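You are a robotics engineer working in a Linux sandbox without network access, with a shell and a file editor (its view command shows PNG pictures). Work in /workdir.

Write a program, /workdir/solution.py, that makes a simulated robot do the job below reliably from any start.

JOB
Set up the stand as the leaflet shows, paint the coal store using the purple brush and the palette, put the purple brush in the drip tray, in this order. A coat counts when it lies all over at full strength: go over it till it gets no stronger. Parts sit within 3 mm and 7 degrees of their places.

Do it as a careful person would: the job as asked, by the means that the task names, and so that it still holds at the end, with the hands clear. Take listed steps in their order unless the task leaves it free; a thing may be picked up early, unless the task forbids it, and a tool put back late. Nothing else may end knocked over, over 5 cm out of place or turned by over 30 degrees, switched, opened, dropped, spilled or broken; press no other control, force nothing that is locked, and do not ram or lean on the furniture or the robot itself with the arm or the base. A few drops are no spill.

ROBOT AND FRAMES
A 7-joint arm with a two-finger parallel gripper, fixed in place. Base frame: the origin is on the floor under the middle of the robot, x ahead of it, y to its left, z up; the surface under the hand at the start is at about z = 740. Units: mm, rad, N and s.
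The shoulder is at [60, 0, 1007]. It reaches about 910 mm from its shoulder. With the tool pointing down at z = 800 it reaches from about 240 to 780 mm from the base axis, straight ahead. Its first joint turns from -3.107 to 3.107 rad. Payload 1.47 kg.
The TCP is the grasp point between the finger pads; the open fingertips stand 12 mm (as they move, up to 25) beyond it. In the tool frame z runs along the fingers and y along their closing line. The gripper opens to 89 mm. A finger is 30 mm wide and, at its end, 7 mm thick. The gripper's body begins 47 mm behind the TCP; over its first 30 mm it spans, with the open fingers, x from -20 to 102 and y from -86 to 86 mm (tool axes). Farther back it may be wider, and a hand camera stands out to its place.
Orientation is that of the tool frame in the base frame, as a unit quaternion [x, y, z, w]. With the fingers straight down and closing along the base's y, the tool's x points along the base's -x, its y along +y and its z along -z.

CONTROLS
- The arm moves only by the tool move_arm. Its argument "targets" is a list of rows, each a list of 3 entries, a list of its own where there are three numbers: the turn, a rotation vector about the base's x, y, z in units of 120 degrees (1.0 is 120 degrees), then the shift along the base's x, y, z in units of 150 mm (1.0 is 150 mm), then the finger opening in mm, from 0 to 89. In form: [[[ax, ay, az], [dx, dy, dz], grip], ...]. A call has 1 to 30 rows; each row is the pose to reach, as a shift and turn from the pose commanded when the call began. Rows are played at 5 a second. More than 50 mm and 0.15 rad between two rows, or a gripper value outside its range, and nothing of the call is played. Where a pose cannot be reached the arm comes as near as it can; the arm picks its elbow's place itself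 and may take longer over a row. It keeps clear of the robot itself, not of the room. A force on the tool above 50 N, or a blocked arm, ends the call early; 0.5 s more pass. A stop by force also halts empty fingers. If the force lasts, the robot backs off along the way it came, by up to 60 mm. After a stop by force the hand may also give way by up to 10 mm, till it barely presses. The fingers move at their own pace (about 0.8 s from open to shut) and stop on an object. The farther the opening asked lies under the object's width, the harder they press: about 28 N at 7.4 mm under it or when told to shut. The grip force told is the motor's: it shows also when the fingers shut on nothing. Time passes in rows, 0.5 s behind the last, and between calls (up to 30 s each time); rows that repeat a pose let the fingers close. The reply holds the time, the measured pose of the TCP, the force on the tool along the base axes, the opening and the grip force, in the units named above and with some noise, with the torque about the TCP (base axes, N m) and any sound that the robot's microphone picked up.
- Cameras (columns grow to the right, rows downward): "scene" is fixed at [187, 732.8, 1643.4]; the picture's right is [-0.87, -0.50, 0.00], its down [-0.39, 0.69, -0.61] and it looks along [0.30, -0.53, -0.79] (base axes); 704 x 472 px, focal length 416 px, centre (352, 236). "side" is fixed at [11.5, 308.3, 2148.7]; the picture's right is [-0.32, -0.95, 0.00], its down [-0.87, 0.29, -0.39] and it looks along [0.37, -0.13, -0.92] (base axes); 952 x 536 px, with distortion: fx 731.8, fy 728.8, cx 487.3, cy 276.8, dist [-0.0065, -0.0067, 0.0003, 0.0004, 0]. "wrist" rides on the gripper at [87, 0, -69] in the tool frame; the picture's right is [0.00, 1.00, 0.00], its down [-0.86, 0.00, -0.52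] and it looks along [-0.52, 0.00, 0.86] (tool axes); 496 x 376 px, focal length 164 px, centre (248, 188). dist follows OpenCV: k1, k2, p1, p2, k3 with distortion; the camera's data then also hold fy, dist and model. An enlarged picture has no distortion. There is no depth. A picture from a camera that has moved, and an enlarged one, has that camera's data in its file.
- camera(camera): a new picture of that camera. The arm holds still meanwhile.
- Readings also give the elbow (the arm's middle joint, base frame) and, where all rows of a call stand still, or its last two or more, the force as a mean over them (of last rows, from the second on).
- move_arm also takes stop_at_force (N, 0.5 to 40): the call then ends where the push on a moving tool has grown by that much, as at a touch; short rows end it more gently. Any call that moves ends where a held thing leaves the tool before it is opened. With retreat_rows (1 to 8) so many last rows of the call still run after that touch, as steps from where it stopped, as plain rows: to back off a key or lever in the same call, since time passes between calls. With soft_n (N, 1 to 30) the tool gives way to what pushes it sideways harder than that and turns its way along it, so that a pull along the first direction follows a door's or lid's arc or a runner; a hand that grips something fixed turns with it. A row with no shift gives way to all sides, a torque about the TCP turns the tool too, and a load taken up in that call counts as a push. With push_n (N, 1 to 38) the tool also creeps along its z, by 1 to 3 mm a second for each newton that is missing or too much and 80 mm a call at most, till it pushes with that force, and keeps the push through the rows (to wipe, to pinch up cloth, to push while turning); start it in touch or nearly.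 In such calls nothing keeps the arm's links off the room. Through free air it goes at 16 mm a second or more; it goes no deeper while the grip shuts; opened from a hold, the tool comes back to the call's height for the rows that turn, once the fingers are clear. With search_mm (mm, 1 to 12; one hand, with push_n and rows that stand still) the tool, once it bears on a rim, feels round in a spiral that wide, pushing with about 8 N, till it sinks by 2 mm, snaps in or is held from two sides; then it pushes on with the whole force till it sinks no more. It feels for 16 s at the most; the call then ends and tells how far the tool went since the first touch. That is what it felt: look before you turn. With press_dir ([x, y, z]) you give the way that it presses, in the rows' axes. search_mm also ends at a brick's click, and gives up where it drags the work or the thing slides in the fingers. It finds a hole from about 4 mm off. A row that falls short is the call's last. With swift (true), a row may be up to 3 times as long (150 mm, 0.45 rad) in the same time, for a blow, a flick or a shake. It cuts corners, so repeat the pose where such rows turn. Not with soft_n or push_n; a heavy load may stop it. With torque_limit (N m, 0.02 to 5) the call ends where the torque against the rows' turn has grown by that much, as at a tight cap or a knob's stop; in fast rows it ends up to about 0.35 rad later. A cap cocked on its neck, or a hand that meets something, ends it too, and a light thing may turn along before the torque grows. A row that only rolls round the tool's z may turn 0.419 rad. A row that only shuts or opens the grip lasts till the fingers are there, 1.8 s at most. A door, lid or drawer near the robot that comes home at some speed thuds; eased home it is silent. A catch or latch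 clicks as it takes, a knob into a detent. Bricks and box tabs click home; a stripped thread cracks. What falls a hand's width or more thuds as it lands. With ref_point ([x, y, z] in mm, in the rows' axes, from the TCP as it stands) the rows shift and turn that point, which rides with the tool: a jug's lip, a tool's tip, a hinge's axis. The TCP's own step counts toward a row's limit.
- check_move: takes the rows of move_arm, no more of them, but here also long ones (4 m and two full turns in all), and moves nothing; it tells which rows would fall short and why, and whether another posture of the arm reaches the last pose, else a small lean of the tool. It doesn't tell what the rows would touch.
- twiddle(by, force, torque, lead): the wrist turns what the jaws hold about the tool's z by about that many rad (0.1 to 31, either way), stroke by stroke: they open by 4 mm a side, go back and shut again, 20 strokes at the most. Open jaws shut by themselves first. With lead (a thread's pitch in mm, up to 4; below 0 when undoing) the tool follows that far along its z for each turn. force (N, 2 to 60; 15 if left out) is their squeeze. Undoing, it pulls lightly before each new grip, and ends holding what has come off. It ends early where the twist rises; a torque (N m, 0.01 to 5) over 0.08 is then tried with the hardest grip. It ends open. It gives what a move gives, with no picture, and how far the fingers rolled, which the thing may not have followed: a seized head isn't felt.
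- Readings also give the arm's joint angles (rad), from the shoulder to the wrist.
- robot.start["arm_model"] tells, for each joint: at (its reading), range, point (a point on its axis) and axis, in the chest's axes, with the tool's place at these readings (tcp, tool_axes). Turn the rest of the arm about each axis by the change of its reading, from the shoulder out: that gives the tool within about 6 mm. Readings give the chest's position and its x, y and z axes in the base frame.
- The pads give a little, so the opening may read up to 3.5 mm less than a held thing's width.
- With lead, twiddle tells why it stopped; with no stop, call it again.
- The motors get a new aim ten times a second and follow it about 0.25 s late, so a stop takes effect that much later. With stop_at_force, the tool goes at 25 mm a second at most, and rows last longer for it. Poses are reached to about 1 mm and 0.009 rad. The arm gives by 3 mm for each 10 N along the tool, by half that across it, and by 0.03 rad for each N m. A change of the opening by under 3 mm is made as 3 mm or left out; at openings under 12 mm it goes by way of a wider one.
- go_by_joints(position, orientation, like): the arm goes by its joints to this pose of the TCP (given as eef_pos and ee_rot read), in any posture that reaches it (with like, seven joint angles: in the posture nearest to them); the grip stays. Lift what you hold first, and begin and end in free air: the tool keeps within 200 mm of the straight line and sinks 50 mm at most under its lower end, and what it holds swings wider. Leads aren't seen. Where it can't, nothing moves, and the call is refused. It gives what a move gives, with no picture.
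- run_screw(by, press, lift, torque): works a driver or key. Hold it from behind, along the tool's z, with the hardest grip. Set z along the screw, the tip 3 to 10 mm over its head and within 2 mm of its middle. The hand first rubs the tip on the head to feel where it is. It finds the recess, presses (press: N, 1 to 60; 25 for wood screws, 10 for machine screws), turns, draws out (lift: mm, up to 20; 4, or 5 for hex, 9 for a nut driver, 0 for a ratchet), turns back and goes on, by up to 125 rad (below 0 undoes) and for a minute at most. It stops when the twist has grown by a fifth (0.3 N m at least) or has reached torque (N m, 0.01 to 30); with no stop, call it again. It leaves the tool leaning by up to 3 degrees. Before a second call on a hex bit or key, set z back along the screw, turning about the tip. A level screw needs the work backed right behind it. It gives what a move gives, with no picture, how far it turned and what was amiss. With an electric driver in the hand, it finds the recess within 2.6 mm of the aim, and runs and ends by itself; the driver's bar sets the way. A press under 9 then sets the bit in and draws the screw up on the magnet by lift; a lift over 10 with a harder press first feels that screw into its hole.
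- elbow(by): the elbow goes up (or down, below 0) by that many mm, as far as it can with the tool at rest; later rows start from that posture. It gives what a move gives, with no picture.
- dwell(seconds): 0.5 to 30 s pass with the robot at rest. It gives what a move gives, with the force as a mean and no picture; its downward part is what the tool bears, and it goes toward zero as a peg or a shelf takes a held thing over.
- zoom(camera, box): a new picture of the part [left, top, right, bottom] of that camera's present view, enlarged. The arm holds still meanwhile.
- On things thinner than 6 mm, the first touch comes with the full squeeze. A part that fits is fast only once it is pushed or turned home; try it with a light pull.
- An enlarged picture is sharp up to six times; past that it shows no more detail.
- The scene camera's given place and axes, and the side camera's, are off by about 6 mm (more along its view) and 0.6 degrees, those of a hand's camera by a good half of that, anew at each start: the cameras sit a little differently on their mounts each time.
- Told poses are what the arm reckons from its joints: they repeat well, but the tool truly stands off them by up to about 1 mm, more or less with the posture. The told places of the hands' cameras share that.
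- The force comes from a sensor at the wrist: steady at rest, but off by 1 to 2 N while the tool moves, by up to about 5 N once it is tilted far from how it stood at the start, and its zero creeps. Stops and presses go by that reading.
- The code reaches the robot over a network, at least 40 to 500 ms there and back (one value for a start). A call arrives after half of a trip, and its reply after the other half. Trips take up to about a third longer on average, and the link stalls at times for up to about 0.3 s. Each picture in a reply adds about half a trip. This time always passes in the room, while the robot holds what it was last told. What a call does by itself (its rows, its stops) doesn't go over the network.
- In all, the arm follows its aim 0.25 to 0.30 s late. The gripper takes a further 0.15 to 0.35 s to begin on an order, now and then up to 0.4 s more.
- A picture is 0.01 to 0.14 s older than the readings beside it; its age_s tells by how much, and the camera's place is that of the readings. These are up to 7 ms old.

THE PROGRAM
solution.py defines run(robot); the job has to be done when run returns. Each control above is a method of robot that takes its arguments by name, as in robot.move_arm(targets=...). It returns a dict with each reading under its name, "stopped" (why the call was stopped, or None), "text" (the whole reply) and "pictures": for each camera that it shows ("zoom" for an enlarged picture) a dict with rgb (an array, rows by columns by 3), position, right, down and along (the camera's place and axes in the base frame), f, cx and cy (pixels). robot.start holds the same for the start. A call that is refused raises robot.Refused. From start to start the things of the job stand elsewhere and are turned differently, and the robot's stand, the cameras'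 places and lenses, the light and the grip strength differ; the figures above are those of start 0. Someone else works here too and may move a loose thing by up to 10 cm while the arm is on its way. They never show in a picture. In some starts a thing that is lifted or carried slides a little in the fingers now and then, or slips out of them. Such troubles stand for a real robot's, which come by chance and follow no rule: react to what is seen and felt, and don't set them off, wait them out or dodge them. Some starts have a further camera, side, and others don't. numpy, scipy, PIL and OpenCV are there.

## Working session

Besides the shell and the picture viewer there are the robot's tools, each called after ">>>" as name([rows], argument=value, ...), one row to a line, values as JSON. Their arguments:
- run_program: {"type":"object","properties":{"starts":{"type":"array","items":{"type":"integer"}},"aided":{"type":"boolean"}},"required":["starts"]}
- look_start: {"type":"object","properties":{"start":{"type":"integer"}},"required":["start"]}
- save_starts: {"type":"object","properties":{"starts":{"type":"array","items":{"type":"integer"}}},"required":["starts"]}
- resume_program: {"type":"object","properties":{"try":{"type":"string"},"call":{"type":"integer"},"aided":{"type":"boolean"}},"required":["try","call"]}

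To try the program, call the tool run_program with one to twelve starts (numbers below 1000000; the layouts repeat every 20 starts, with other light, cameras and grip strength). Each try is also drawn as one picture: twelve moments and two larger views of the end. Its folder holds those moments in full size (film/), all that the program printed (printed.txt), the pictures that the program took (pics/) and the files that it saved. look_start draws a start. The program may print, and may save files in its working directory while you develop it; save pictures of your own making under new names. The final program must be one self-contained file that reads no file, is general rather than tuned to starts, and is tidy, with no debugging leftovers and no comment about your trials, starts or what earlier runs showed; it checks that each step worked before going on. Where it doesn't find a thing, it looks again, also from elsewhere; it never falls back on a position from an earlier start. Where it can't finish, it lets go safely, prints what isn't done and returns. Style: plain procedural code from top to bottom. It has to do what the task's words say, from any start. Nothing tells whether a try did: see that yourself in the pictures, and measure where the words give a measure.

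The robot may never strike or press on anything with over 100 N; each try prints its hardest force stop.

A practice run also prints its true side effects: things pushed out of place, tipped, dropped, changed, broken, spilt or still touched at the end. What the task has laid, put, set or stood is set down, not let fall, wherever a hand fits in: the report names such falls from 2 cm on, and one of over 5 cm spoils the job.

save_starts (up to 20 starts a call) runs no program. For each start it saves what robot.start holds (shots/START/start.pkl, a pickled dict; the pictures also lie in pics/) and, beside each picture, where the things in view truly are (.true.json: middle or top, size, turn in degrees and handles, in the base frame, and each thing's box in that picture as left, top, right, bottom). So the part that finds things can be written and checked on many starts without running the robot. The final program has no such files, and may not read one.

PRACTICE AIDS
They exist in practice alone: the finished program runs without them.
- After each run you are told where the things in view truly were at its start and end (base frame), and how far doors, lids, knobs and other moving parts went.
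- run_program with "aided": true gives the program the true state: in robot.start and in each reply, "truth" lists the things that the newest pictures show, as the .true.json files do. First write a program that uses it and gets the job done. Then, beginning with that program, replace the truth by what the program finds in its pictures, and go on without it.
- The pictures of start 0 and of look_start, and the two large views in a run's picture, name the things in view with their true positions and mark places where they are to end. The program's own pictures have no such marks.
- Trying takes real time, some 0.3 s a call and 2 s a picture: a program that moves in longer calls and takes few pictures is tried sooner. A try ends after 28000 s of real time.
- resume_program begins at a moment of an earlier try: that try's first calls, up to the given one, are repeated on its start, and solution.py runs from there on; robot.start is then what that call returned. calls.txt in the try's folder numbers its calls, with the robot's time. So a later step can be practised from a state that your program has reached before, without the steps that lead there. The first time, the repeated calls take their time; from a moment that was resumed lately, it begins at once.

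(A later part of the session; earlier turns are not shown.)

```bash
cd /workdir && ls && ls dev runs && cat dev/p1_base.py
```

```text
dev
mont.py
pics
runs
shots
solution.py
start0
dev:
hook.py
kin.py
lib0.py
p1_base.py
p2_stand.py
truthlib.py
util.py

runs:
002_start0
003_start0
004_start0
005_start0
006_start0
007_start0
008_start0
009_start0
009_start1
"""Set up the painting stand, paint the coal store's taped gable, lay the brush in the drip tray.

Poses are 4x4 matrices; lengths are in mm and angles in degrees (joint angles in rad).
The stand's frame has its origin on the table under the stand's middle, with x to the
right and y to the back as the leaflet draws it.
"""
from itertools import product
from types import SimpleNamespace

import cv2
import numpy as np
from scipy.optimize import least_squares
from scipy.spatial import ConvexHull
from scipy.spatial.transform import Rotation

S = SimpleNamespace()  # what is known about the robot and the room


class Trouble(Exception):
    """A step did not work."""


# ---------------------------------------------------------------- geometry

inv = np.linalg.inv
norm = np.linalg.norm


def pose(x=0, y=0, z=0, rx=0, ry=0, rz=0):
    """A shift and a turn, the turn given as a rotation vector."""
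    T = np.eye(4)
    T[:3, :3] = Rotation.from_rotvec([rx, ry, rz], degrees=True).as_matrix()
    T[:3, 3] = x, y, z
    return T


def apply(T, points):
    return np.asarray(points, float) @ np.swapaxes(T[..., :3, :3], -1, -2) + T[..., None, :3, 3] \
        if T.ndim > 2 else np.asarray(points, float) @ T[:3, :3].T + T[:3, 3]


def turn_of(T):
    return Rotation.from_matrix(T[..., :3, :3]).as_rotvec(degrees=True)


def bearing(v):
    return np.degrees(np.arctan2(v[1], v[0]))


def raised(T, dz):
    return pose(z=dz) @ T


def hand(heading, tilt=0):
    """Fingers down, the camera's side towards heading, then leaning that way by tilt."""
    return pose(rz=heading) @ pose(ry=-tilt) @ pose(rx=180)


def ring(r, z, x=0, y=0, n=48):
    a = np.arange(n) * 2 * np.pi / n
    return np.c_[x + r * np.cos(a), y + r * np.sin(a), np.full(n, z)]


def oblong(w, d, z, x=0, y=0):
    return np.array([[x + i * w / 2, y + j * d / 2, z] for i, j in ((-1, -1), (1, -1), (1, 1), (-1, 1))])


def block(w, d, z0, z1, x=0, y=0):
    return np.vstack([oblong(w, d, z0, x, y), oblong(w, d, z1, x, y)])


def turned(*profile, n=48):
    return np.vstack([ring(r, z, n=n) for r, z in profile])


def make_shape(solids, marks=(), step=2.5):
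    """Convex solids, with closed lines marked on their tops, as points along their edges.

    An edge row holds: point, direction, the two faces' normals, 0 smooth / 1 sharp / 2 mark.
    """
    planes, edges = [], []
    for corners in solids:
        hull = ConvexHull(corners)
        planes.append(np.unique(hull.equations.round(4), axis=0))
        for i, others in enumerate(hull.neighbors):
            for k, j in enumerate(others):
                n1, n2 = hull.equations[[i, j], :3]
                if i < j and n1 @ n2 < 0.9999:
                    edges.append((*corners[np.delete(hull.simplices[i], k)], n1, n2, n1 @ n2 < 0.78))
    for line in marks:
        edges += [(a, b, (0, 0, 1), (0, 0, 1), 2) for a, b in zip(line, np.roll(line, -1, 0))]
    rows = []
    for a, b, n1, n2, kind in edges:
        n = max(1, round(norm(b - a) / step))
        rows += [np.r_[a + (b - a) * (i + 0.5) / n, (b - a) / norm(b - a), n1, n2, kind] for i in range(n)]
    return SimpleNamespace(solids=solids, planes=planes, edges=np.array(rows))


# ---------------------------------------------------------------- the things' shapes

TABLE_Z = 740
STAND_TOP = 22
STAND = make_shape(
    [block(304, 156, 0, STAND_TOP)],
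    [ring(r, STAND_TOP, x, y, n) for r, x, y, n in (
        (17.4, -90, 50, 32), (17.4, -30, 50, 32), (17.4, 30, 50, 32), (17.4, 90, 50, 32),
        (13.4, -126, -10, 28), (13.4, -126, -56, 28), (22.4, -62, -32, 40), (17.3, 0, -44, 32),
        (4.7, 130, 8, 16), (4.7, 130, -48, 16))]
    + [oblong(21.2, 33.2, STAND_TOP, -134, 50), oblong(43.1, 53.1, STAND_TOP, 62, -32)], step=4)
POT = make_shape([turned((17, 0), (17, 44), (16, 48), (13, 52)), turned((13, 52), (13, 69), (12.2, 70))])
CUP = make_shape([turned((12, 0), (14.8, 26))], [ring(13.4, 26)])
BEAKER = make_shape([turned((21.9, 0), (22, 48))], [ring(19, 48)])
SPONGE = make_shape([block(20, 32, 0, 29)])
HANDLE = make_shape([turned((17, 0), (17, 45), (16, 48.3)), block(12, 12, 48.3, 55.8)], step=1.5)
PALETTE = make_shape([block(42, 52, 0, 16)], [ring(12.9, 18)])
CRADLE = make_shape([block(54, 68, 0, 14)], [oblong(47.4, 61.4, 14), oblong(13, 13, 10)])
STORE = make_shape([block(46, 58, 0, 7), block(44, 57, 7, 50),
                    np.vstack([oblong(49, 60, 50.3), oblong(0.2, 60, 67.4)])])
TRAY = make_shape([block(180, 50, 10, 12)], step=4)
LEAFLET = make_shape([apply(pose(z=16, rx=59), block(416, 292, -3, 0, y=146))], step=8)
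# A brush runs along its z, from the handle's end at -75 to the tip at 75.
BRUSH = make_shape([turned((3.2, -75), (4.25, -73.7), (4.4, -45), (4.95, -5), (4.2, 36.5), n=32),
                    turned((3.8, 36.5), (3.3, 61), n=32)])


# ---------------------------------------------------------------- the arm

def read(reply):
    S.reply = reply
    S.tool = pose(*reply["eef_pos"], *Rotation.from_quat(reply["ee_rot"]).as_rotvec(degrees=True))
    S.joints = np.array(reply["joint angles"])
    S.width = reply["width"]
    return reply


def learn_arm(start):
    model = start["arm_model"]
    axes, origin = np.array(start["chest axes"]).T, np.array(start["chest position"])
    S.axes = np.array(model["axis"]) @ axes.T
    S.axes /= norm(S.axes, axis=1, keepdims=True)
    S.pivots = np.array(model["point"]) @ axes.T + origin
    S.rest_joints, S.limits = np.array(model["at"]), np.array(model["range"])
    turn = Rotation.from_matrix(axes @ np.array(model["tool_axes"]).T).as_rotvec(degrees=True)
    S.rest_tool = pose(*axes @ model["tcp"] + origin, *turn)


def forward(q):
    """Tool poses, joint axes and joint places for rows of joint angles."""
    T = np.tile(np.eye(4), (len(q), 1, 1))
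    axes, pivots = [], []
    for j in range(7):
        axes.append(T[:, :3, :3] @ S.axes[j])
        pivots.append(T[:, :3, :3] @ S.pivots[j] + T[:, :3, 3])
        T[:, :3, :3] = T[:, :3, :3] @ Rotation.from_rotvec(np.outer(q[:, j] - S.rest_joints[j], S.axes[j])).as_matrix()
        T[:, :3, 3] = pivots[-1] - T[:, :3, :3] @ S.pivots[j]
    return T @ S.rest_tool, np.stack(axes, 1), np.stack(pivots, 1)


def inverse(goals, near=None):
    """Elbow-up joint angles for tool poses, and whether each is reached with room to spare."""
    goals = np.reshape(goals, (-1, 4, 4))
    if near is None:
        q = np.tile([0, 0.2, 0, 2.1, 0, 0.85, 0], (len(goals), 1))
        q[:, 0] = bearing_from_shoulder(goals[:, :3, 3].T) * np.pi / 180
        D = inv(forward(q)[0]) @ goals
        q[:, 6] = np.arctan2(D[:, 1, 0] - D[:, 0, 1], D[:, 0, 0] + D[:, 1, 1])
    else:
        q = np.broadcast_to(near, (len(goals), 7))
    low, high = S.limits[:, 0] + [.1, .1, .1, .55, .1, .1, .2], S.limits[:, 1] - [.1, .1, .1, .08, .1, .1, .2]
    for i in range(24):
        T, axes, pivots = forward(q)
        error = np.c_[(goals - T)[:, :3, 3] / 300, np.radians(turn_of(goals @ inv(T)))]
        J = np.concatenate([np.cross(axes, T[:, None, :3, 3] - pivots) / 300, axes], 2)
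        wish = -q * [0, 0, 0.4, 0, 0.03, 0, 0] * (i < 18)
        rest = error - np.einsum("nj,njk->nk", wish, J)
        step = wish + (J @ np.linalg.solve(J.swapaxes(1, 2) @ J + 1e-3 * np.eye(6), rest[..., None]))[..., 0]
        q = np.clip(q + step / np.maximum(1, abs(step).max(1, keepdims=True) / 0.4), low, high)
    return q, norm(error, axis=1) < 0.003


def bearing_from_shoulder(p):
    return bearing([p[0] - S.pivots[0, 0], p[1] - S.pivots[0, 1]])


def play(rows, **options):
    """Play rows of (turn, shift) with the present finger opening."""
    targets = [[(np.asarray(turn) / 120).tolist(), (np.asarray(shift) / 150).tolist(), float(S.grip)]
               for turn, shift in rows]
    return read(S.robot.move_arm(targets=targets, **options))["stopped"]


def move(goal, step=30, **options):
    """Go straight to a pose; return why the move was stopped, if it was."""
    shift, turn = (goal - S.tool)[:3, 3], turn_of(goal @ inv(S.tool))
    if norm(turn) < 0.5:
        turn = 0 * turn
    n = int(np.clip(np.ceil(max(norm(shift) / step, norm(turn) / 6)), 1, 29))
    return play([(turn * min(i, n) / n, shift * min(i, n) / n) for i in range(1, n + 2)], **options)


def fingers(opening):
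    S.grip = np.clip(opening, 0, 89)
    play([(np.zeros(3), np.zeros(3))] * 3)


def swing(goal, q):
    """Go to a pose by the joints."""
    try:
        stopped = read(S.robot.go_by_joints(position=goal[:3, 3].tolist(), like=q.tolist(),
                                            orientation=Rotation.from_matrix(goal[:3, :3]).as_quat().tolist()))["stopped"]
    except S.robot.Refused as refusal:
        raise Trouble(f"the arm cannot go there ({refusal})")
    read(S.robot.dwell(seconds=0.5))
    if stopped:
        raise Trouble(stopped)


def tip_reach(opening):
    """How far the fingertips stand beyond the TCP: the fingers swing on 55 mm links."""
    return np.sqrt(55 ** 2 - (opening / 2 - 9) ** 2) - 30


def gripper_solids(opening):
    """The fingers and the gripper's body in the tool's frame."""
    profile = (0, 0), (7, 0), (12.5, -18), (18, -42), (32, -64), (0, -64)
    return [np.array([[x, side * (opening / 2 + y), tip_reach(opening) + z] for y, z in profile for x in (-15.5, 15.5)])
            for side in (-1, 1)] + [block(42, 130, -150, -46)]


# ---------------------------------------------------------------- pictures

NOMINAL_CAMERA = pose(86.6, 0, -69.3) @ pose(ry=-31.08) @ pose(rz=90)


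def picture(raw, mount=None):
    """A picture with its camera's pose; mount is given for the camera on the hand."""
    frame = np.eye(4)
    frame[:3] = np.c_[raw["right"], raw["down"], raw["along"], raw["position"]]
    pic = SimpleNamespace(rgb=raw["rgb"], f=raw["f"], centre=np.array([raw["cx"], raw["cy"]]) - 0.5,
                          frame=frame, blockers=[])
    if mount is not None:
        pic.tool = frame @ inv(NOMINAL_CAMERA)
        pic.tool[:3, 3] = S.tool[:3, 3]
        pic.frame = pic.tool @ mount
        pic.blockers = [ConvexHull(apply(pic.tool, solid)).equations for solid in gripper_solids(S.width)]
    return pic


def zoom(u, v, times):
    w, h = 248 / times, 188 / times
    u, v = float(np.clip(u, w, 496 - w)), float(np.clip(v, h, 376 - h))
    return picture(S.robot.zoom(camera="wrist", box=[u - w, v - h, u + w, v + h])["pictures"]["zoom"], S.mount)


def photo(points, margin=10):
    """The largest picture from the hand that shows these points with a margin around them."""
    local = apply(inv(S.tool @ S.mount), np.reshape(points, (-1, 3)))
    local = np.vstack([local + [margin, margin, 0], local - [margin, margin, 0]])
    uv = np.clip(164 * local[:, :2] / np.maximum(local[:, 2:], 10) + [248, 188], 0, [496, 376])
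    times = np.clip(min([496, 376] / (np.ptp(uv, axis=0) + 1)), 1, 6)
    return zoom(*(uv.min(0) + uv.max(0)) / 2, times)


def project(pic, points):
    local = (points - pic.frame[:3, 3]) @ pic.frame[:3, :3]
    return pic.f * local[..., :2] / np.maximum(local[..., 2:], 1e-3) + pic.centre


def sample(image, uv):
    uv = np.clip(uv, -9, 9999).astype(np.float32)
    return cv2.remap(image, uv[..., 0], uv[..., 1], cv2.INTER_LINEAR)


def in_view(pic, uv, border=3):
    return ((uv > border) & (uv < np.array(pic.rgb.shape[1::-1]) - 1 - border)).all(-1)


def hidden(points, eye, solids, grow):
    """Which points have one of the convex solids, grown by so much, between them and the eye."""
    result = np.zeros(len(points), bool)
    for planes in solids:
        a = points @ planes[:, :3].T + planes[:, 3] - grow
        b = eye @ planes[:, :3].T + planes[:, 3] - grow
        t = a / (a - b + 1e-9)
        enter, leave = np.where(a > 0, np.where(b > 0, 9, t), 0), np.where((a <= 0) & (b > 0), t, 1)
        result |= enter.max(1) < leave.min(1)
    return result


def placed_planes(shape, T):
    return [planes @ inv(T) for planes in shape.planes]


def seen_edges(shape, T, pic, blockers=()):
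    """The edge points that a picture should show, their pixels and the edges' normals there."""
    eye = apply(inv(T), pic.frame[:3, 3])
    E = shape.edges
    faces = [((eye - E[:, :3]) * E[:, k:k + 3]).sum(1) > 0 for k in (6, 9)]
    E = E[np.where(E[:, 12] > 0, faces[0] | faces[1], faces[0] != faces[1])]
    E = E[(E[:, 12] == 2) | ~hidden(E[:, :3], eye, shape.planes, -0.15)]
    points = apply(T, E[:, :3])
    uv = project(pic, points)
    along = project(pic, apply(T, E[:, :3] + E[:, 3:6])) - uv
    keep = in_view(pic, uv) & ~hidden(points, pic.frame[:3, 3], [*pic.blockers, *blockers], 1.0)
    along = along[keep] / (norm(along[keep], axis=1, keepdims=True) + 1e-9)
    return points[keep], uv[keep], along[:, ::-1] * [-1, 1]


def edge_field(rgb, blur):
    """Edge direction (as the doubled angle), of length near 1 on a clear edge and 0 elsewhere."""
    image = cv2.GaussianBlur(rgb.astype(np.float32), (0, 0), 0.8)
    gx, gy = cv2.Scharr(image, -1, 1, 0) / 32, cv2.Scharr(image, -1, 0, 1) / 32
    xx, yy, xy = (gx * gx).sum(2), (gy * gy).sum(2), (gx * gy).sum(2)
    field = np.dstack([xx - yy, 2 * xy]) / (xx + yy + 12)[..., None]
    return cv2.GaussianBlur(field, (0, 0), blur) if blur else field


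def doubled(normals):
    return np.c_[normals[:, 0] ** 2 - normals[:, 1] ** 2, 2 * normals[:, 0] * normals[:, 1]]


def edge_offsets(pic, uv, normals, reach):
    """How far along each normal the strongest edge lies, in pixels, and a weight for it."""
    steps = np.arange(-reach - 1, reach + 1.1, 0.5)
    line = uv[:, None] + steps[:, None] * normals[:, None]
    light = cv2.GaussianBlur((pic.rgb.astype(np.float32) / 255) ** 2.2, (0, 0), 0.7)
    profile = sum(sample(light, line + k * normals[:, None, ::-1] * [1, -1]) for k in (-1.5, 0, 1.5)) / 3
    slope = norm(profile[:, 2:] - profile[:, :-2], axis=2) * 116 / (profile.mean((1, 2))[:, None] + 0.003) ** 0.55
    k, i = slope[:, 1:-1].argmax(1) + 1, np.arange(len(uv))
    a, b, c = slope[i, k - 1], slope[i, k], slope[i, k + 1]
    offsets = steps[k + 1] + np.clip(0.25 * (a - c) / np.minimum(a - 2 * b + c, -1e-6), -0.25, 0.25)
    return offsets, np.clip((b - 1.5) / 4, 0, 1) * (b >= a) * (b >= c) * in_view(pic, uv, reach + 2)


def fit(shape, T, pics, spread, about=None, blockers=(), search=True):
    """Lay a shape's edges on the pictures' edges.

    The pose may change by about spread (three shifts, three turns) in the frame about.
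    Returns the pose and the share of the edges that are really there.
    """
    about = T if about is None else about
    basis = np.diag(spread)[np.flatnonzero(spread)].astype(float)
    local = inv(about) @ T

    def posed(x):
        return about @ pose(*x @ basis) @ local

    def views(x):
        for pic in pics:
            points, uv, normals = seen_edges(shape, posed(x), pic, blockers)
            if len(points) > 5:
                nudges = [posed(x + 0.01 * e) @ inv(posed(x)) for e in np.eye(len(x))]
                yield pic, uv, normals, np.stack([(project(pic, apply(N, points)) - uv) / 0.01 for N in nudges])

    x = np.zeros(len(basis))
    if search:
        rng = np.random.default_rng(0)
        tries = rng.uniform(-1, 1, (3000, len(x)))
        data = [(edge_field(pic.rgb, 1.5), uv[::k], doubled(normals[::k]), J[:, ::k])
                for pic, uv, normals, J in views(x) for k in [len(uv) // 130 + 1]]
        for jitter in (0.1, 0.04, 0.015, 0):
            score = sum(np.einsum("tnk,nk->t", sample(field, uv + np.tensordot(tries, J, 1)), directions)
                        for field, uv, directions, J in data) / max(1, sum(len(d[1]) for d in data))
            best = tries[np.argsort(0.015 * (tries ** 2).sum(1) - score)[:25]]
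            tries = np.vstack([best, np.repeat(best, 30, 0) + rng.normal(0, jitter, (750, len(x)))])
        x = best[0]
    for reach in (4, 3, 2, 2):
        data = [(*edge_offsets(pic, uv, normals, reach), np.einsum("dnk,nk->nd", J, normals))
                for pic, uv, normals, J in views(x)]
        if not data:
            return T, 0.0
        offsets, weights, J = map(np.concatenate, zip(*data))
        dx = np.zeros(len(x))
        for _ in range(5):
            w = weights / (1 + ((offsets - J @ dx) / (0.3 * reach)) ** 2)
            dx = np.linalg.solve(J.T * w @ J + 6 * np.eye(len(x)), J.T * w @ offsets - 6 * x)
        x = x + dx
    return posed(x), float(np.mean(weights * (abs(offsets - J @ dx) < 1.2)))


def plan_view(pic, frame, xs, ys, z):
    """A picture as seen from straight above at height z of a frame, and where it is valid."""
    points = apply(frame, np.dstack([*np.meshgrid(xs, ys), np.full((len(ys), len(xs)), z)]))
    uv = project(pic, points)
    if not hasattr(pic, "clear"):
        pic.clear = np.zeros(pic.rgb.shape[:2], np.uint8)
        pic.clear[3:-3, 3:-3] = 1
        if pic.blockers:
            v, u = np.mgrid[:pic.rgb.shape[0]:4, :pic.rgb.shape[1]:4]
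            rays = np.c_[(np.c_[u.ravel(), v.ravel()] - pic.centre) / pic.f, np.ones(u.size)]
            free = ~hidden(apply(pic.frame, 400 * rays), pic.frame[:3, 3], pic.blockers, 3)
            pic.clear &= cv2.resize(free.reshape(u.shape).astype(np.uint8), pic.clear.shape[::-1])
    return sample(pic.rgb, uv), cv2.erode(sample(pic.clear, uv), np.ones((5, 5))) > 0


def log_colour(rgb):
    """Brightness, redness and blueness, as logarithms."""
    r, g, b = np.moveaxis(np.log(np.asarray(rgb, np.float32) + 4), -1, 0)
    return np.stack([(r + g + b) / 3, r - g, b - g], -1)
```

```bash
cd /workdir && cat dev/p2_stand.py dev/hook.py dev/util.py dev/truthlib.py mont.py; tail -40 solution.py
```

```text
# ---------------------------------------------------------------- finding the stand

def overhead(target, height, sideways=0, tilts=(10, 20, 30, 40, 0)):
    """A reachable pose and posture with the hand's camera over a point, or as near as it gets."""
    heading = bearing_from_shoulder(target)
    out = pose(rz=heading)[:3, 0]
    goals = []
    for back, tilt in product((0, -40, 40, -80, 80, 130, 180, 240, 300), tilts):
        T = pose(rz=heading) @ pose(ry=-tilt) @ hand(sideways)
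        T[:3, 3] = target + [0, 0, height] - back * out - (T @ NOMINAL_CAMERA)[:3, 3]
        goals.append(T)
    q, ok = inverse(goals)
    if not ok.any():
        raise Trouble("no pose to look from")
    return goals[ok.argmax()], q[ok.argmax()]


def stand_guesses(pics):
    """Places where something of the stand's colour and size lies, the likeliest first."""
    xs = np.arange(-1000, 1000, 5.0)
    guesses = []
    for pic in pics:
        image, valid = plan_view(pic, pose(z=TABLE_Z), xs, xs, STAND_TOP)
        colour = log_colour(image)
        colour -= np.median(colour[valid], axis=0)
        wood = (valid & (colour[..., 2] < -0.16) & (colour[..., 1] > -0.03) & (colour[..., 0] > -0.3)).astype(np.float32)
        for yaw in range(0, 180, 5):
            kernel = np.zeros((81, 81), np.float32)
            for w, d, value in ((350, 200, -1.0), (304, 156, 1.0)):
                cv2.fillConvexPoly(kernel, np.int32(apply(pose(rz=yaw), oblong(w, d, 0))[:, :2] / 5 + 40.5), value)
            _, score, _, (i, j) = cv2.minMaxLoc(cv2.filter2D(wood, -1, kernel) / (kernel > 0).sum())
            guesses.append((score, xs[i], xs[j], yaw))
    distinct = []
    for score, x, y, yaw in sorted(guesses, reverse=True):
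        if score > 0.25 and all(norm(T[:2, 3] - [x, y]) > 80 for T in distinct):
            distinct.append(pose(x, y, TABLE_Z, rz=yaw))
    return distinct[:3]


def find_stand():
    pics = [picture(raw, S.mount if name == "wrist" else None) for name, raw in S.robot.start["pictures"].items()]
    for heading in (None, 0, 50, -50, 100, -100):
        if heading is not None:
            swing(*overhead(apply(pose(rz=heading), [550, 0, TABLE_Z]), 460))
            pics = [zoom(248, 188, 1)]
        for guess in stand_guesses(pics):
            swing(*overhead(guess[:3, 3], 420))
            pic = photo(apply(guess, STAND.solids[0]), 70)
            guess = min(stand_guesses([pic]) or [guess], key=lambda T: norm((T - guess)[:3, 3]))
            fits = [fit(STAND, guess @ pose(rz=yaw), [pic], (18, 18, 4, 0, 0, 7)) for yaw in (0, 180)]
            S.stand, share = max(fits, key=lambda found: found[1])
            note("stand", [round(f[1], 2) for f in fits], S.stand[:3, 3], bearing(S.stand[:, 0]))
            if share > 0.6:
                return
    raise Trouble("the stand was not found")


def calibrate():
    """Find how the camera really sits on the hand, from views of the stand all round."""
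    pics, poses = [], []
    for sideways, tilt, x in ((-140, 10, 0), (-70, -20, 60), (0, 25, 0), (70, -20, -60), (140, 10, 0)):
        goal, q = overhead(apply(S.stand, [x, -70, 0]), 330, sideways, (tilt, tilt + 10, tilt + 20, tilt + 30))
        swing(goal, q)
        pic = photo(apply(S.stand, STAND.solids[0]), 15)
        T, share = fit(STAND, S.stand, [pic], (12, 12, 6, 0, 0, 2))
        note("calibration view", share, T[:3, 3])
        if share > 0.5:
            pics.append(pic)
            poses.append(T)
    if len(pics) < 3:
        raise Trouble("the stand cannot be seen well enough")
    for reach in (3, 2):
        marks = []
        for pic, T in zip(pics, poses):
            points, uv, normals = seen_edges(STAND, T, pic)
            offsets, weights = edge_offsets(pic, uv, normals, reach)
            marks.append((apply(inv(T), points), uv + offsets[:, None] * normals, normals * weights[:, None]))

        def misfit(x):
            stand = S.stand @ pose(*x[6:9], rz=x[9])
            rows = [[(stand[2, 3] - TABLE_Z) * 2]]
            for pic, (points, uv, normals) in zip(pics, marks):
                pic.frame = pic.tool @ S.mount @ pose(*x[:6])
                rows.append(((project(pic, apply(stand, points)) - uv) * normals).sum(1))
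            return np.concatenate(rows)

        x = least_squares(misfit, np.zeros(10), loss="soft_l1", f_scale=0.4).x
        note("calibration", x, np.median(abs(misfit(x))))
        misfit(x)
        S.mount, S.stand = S.mount @ pose(*x[:6]), S.stand @ pose(*x[6:9], rz=x[9])
        poses = [S.stand] * len(pics)
    note("mount", S.mount[:3, 3], turn_of(inv(NOMINAL_CAMERA) @ S.mount), "stand", S.stand[:3, 3], bearing(S.stand[:, 0]))
    return pics


def survey(spots):
    """Pictures of the table from high over several spots of the stand's frame."""
    pics = []
    for x, y in spots:
        swing(*overhead(apply(S.stand, [x, y, 0]), 420))
        pics += [zoom(u, v, 2.1) for u in (140, 356) for v in (60, 200)]
    return pics


import pickle, time
np.set_printoptions(precision=2, suppress=True, linewidth=200)
def note(*a):
    print(f"[{S.reply.get('clock')}]", *[round(float(v), 2) if isinstance(v, (float, np.floating)) else v for v in a], flush=True)
import numpy as np, cv2, pickle, sys
from scipy.spatial.transform import Rotation as Rot
np.set_printoptions(precision=2,suppress=True,linewidth=170)
def proj(pic,P):
    d=np.asarray(P,float)-pic['position']; z=d@pic['along']
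    return np.stack([pic['cx']+pic['f']*(d@pic['right'])/z,pic['cy']+pic['f']*(d@pic['down'])/z],-1)
def ortho(pic,o,ex,ey,w,h,res):
    u,v=np.meshgrid(np.arange(-w/2,w/2,res),np.arange(h/2,-h/2,-res))
    P=np.array(o,float)+u[...,None]*np.array(ex,float)+v[...,None]*np.array(ey,float)
    uv=proj(pic,P).astype(np.float32)
    return cv2.remap(pic['rgb'],uv[...,0],uv[...,1],cv2.INTER_LINEAR)
def save(f,rgb): cv2.imwrite(f,np.ascontiguousarray(rgb[...,::-1]))
from scipy.optimize import least_squares
from scipy.ndimage import map_coordinates
def Rz(a): return Rot.from_rotvec([0,0,a]).as_matrix()
def circle(x,y,z,r,n=40):
    a=np.arange(n)*2*np.pi/n; c,s=np.cos(a),np.sin(a)
    return np.stack([x+r*c,y+r*s,z+0*a,-s,c,0*a],1)
def line(a,b,n=10,m=.06):
    a,b=np.array(a,float),np.array(b,float); t=np.linspace(m,1-m,n)[:,None]
    return np.hstack([a+t*(b-a),np.tile((b-a)/np.linalg.norm(b-a),(n,1))])
def rect(x,y,z,w,h,n=10):
    c=[[x-w/2,y-h/2,z],[x+w/2,y-h/2,z],[x+w/2,y+h/2,z],[x-w/2,y+h/2,z]]
    return np.vstack([line(c[i],c[(i+1)%4],n) for i in range(4)])
def find_edges(pic,uv,nrm,L,sign=0):
    if 'g' not in pic: pic['g']=cv2.GaussianBlur(pic['rgb'].astype(np.float32),(0,0),.7)
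    s=np.arange(-L-1,L+1.01,.5)
    tg=nrm[:,::-1]*[1,-1]
    pr=0
    for k in (-1.5,0,1.5):
        q=(uv[:,None]+s[None,:,None]*nrm[:,None]+k*tg[:,None]).astype(np.float32)
        pr=pr+cv2.remap(pic['g'],q[...,0],q[...,1],cv2.INTER_LINEAR,borderMode=cv2.BORDER_REPLICATE)/3
    d=pr[:,2:]-pr[:,:-2]; g=np.linalg.norm(d,axis=2)
    g=np.where(d[...,0]*np.reshape(sign,(-1,1))<0,0,g)
    k=g[:,1:-1].argmax(1)+1; i=np.arange(len(k))
    a,b,c=g[i,k-1],g[i,k],g[i,k+1]
    off=s[k+1]+.5*np.clip(.5*(a-c)/np.minimum(a-2*b+c,-1e-6),-.5,.5)
    H,W=pic['rgb'].shape[:2]
    ok=(uv[:,0]>L+2)&(uv[:,0]<W-L-3)&(uv[:,1]>L+2)&(uv[:,1]<H-L-3)&(b>=a)&(b>=c)
    return off,b*ok
def corr(pic,c):
    A=np.stack([pic['right'],pic['down'],pic['along']],1)
    A2=A@Rot.from_rotvec(c[3:6]/100).as_matrix()
    return dict(pic,position=pic['position']+A@c[:3],right=A2[:,0],down=A2[:,1],along=A2[:,2],f=pic['f']*(1+(c[6]/100 if len(c)>6 else 0)))
def draw(pic,P,k=1,col=(0,255,0),im=None):
    if im is None: im=cv2.resize(pic['rgb'],None,fx=k,fy=k,interpolation=cv2.INTER_CUBIC)
    for u,v in proj(pic,P): cv2.circle(im,(int(((u+.5)*k-.5)*16),int(((v+.5)*k-.5)*16)),12,col,-1,cv2.LINE_AA,4)
    return im
import json,numpy as np
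def things(s):
    out={}
    for c in ['scene','side','wrist']:
        try: t=json.load(open(f'/workdir/shots/{s%20}/pics/000_{c}.true.json'))
        except: continue
        for o in t['things']: out[(o['name'],tuple(o.get('centre',o.get('top'))))]=o
    return list(out.values())
def stand(s):
    o=[t for t in things(s) if t['name']=='purple brush'][0]
    a=np.radians(-90 if o['yaw']<10 else -45); R=np.array([[np.cos(a),-np.sin(a)],[np.sin(a),np.cos(a)]])
    return np.array(o['centre'][:2])-R@[100,-118],R,np.degrees(a)
import sys,cv2,numpy as np
def mont(files,out,cols=2,w=None,labels=True):
    ims=[cv2.imread(f) if isinstance(f,str) else f for f in files]
    W=w or max(i.shape[1] for i in ims)
    ims=[cv2.resize(i,(W,int(i.shape[0]*W/i.shape[1])),interpolation=cv2.INTER_AREA if W<i.shape[1] else cv2.INTER_CUBIC) for i in ims]
    H=max(i.shape[0] for i in ims)
    ims=[cv2.copyMakeBorder(i,0,H-i.shape[0],0,0,0) for i in ims]
    if labels:
        for f,i in zip(files,ims):
            if isinstance(f,str): cv2.putText(i,f.split('/')[-1][:-4],(4,14),0,0.5,(0,255,0),1)
    while len(ims)%cols: ims.append(ims[0]*0)
    cv2.imwrite(out,np.vstack([np.hstack(ims[i:i+cols]) for i in range(0,len(ims),cols)]))
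if __name__=='__main__':
    mont(sys.argv[4:],sys.argv[1],int(sys.argv[2]),int(sys.argv[3]) or None)
            marks.append((apply(inv(T), points), uv + offsets[:, None] * normals, normals * weights[:, None]))

        def misfit(x):
            stand = S.stand @ pose(*x[6:9], rz=x[9])
            rows = [[(stand[2, 3] - TABLE_Z) * 2]]
            for pic, (points, uv, normals) in zip(pics, marks):
                pic.frame = pic.tool @ S.mount @ pose(*x[:6])
                rows.append(((project(pic, apply(stand, points)) - uv) * normals).sum(1))
            return np.concatenate(rows)

        x = least_squares(misfit, np.zeros(10), loss="soft_l1", f_scale=0.4).x
        note("calibration", x, np.median(abs(misfit(x))))
        misfit(x)
        S.mount, S.stand = S.mount @ pose(*x[:6]), S.stand @ pose(*x[6:9], rz=x[9])
        poses = [S.stand] * len(pics)
    note("mount", S.mount[:3, 3], turn_of(inv(NOMINAL_CAMERA) @ S.mount), "stand", S.stand[:3, 3], bearing(S.stand[:, 0]))
    return pics


def survey(spots):
    """Pictures of the table from high over several spots of the stand's frame."""
    pics = []
    for x, y in spots:
        swing(*overhead(apply(S.stand, [x, y, 0]), 420))
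        pics += [zoom(u, v, 2.1) for u in (140, 356) for v in (60, 200)]
    return pics


import pickle, time
np.set_printoptions(precision=2, suppress=True, linewidth=200)
def note(*a):
    print(f"[{S.reply.get('clock')}]", *[round(float(v), 2) if isinstance(v, (float, np.floating)) else v for v in a], flush=True)
def run(robot):
    S.robot=robot; S.mount=NOMINAL_CAMERA; read(robot.start); learn_arm(robot.start); S.grip=89
    find_stand(); cal=calibrate()
    pics=survey([(-300,-120),(-200,60),(-70,-130),(70,60),(200,-120),(300,40)])
    swing(*overhead(apply(S.stand,[0,-150,0]),420,0,(50,40,30)))
    lf=photo(apply(S.stand,[[-260,150,20],[260,150,20],[0,310,270]]),10)
    for p in cal+pics: p.__dict__.pop('clear',None)
    pickle.dump(dict(cal=cal,pics=pics,leaflet=lf,stand=S.stand,mount=S.mount),open('survey.pkl','wb'))
```

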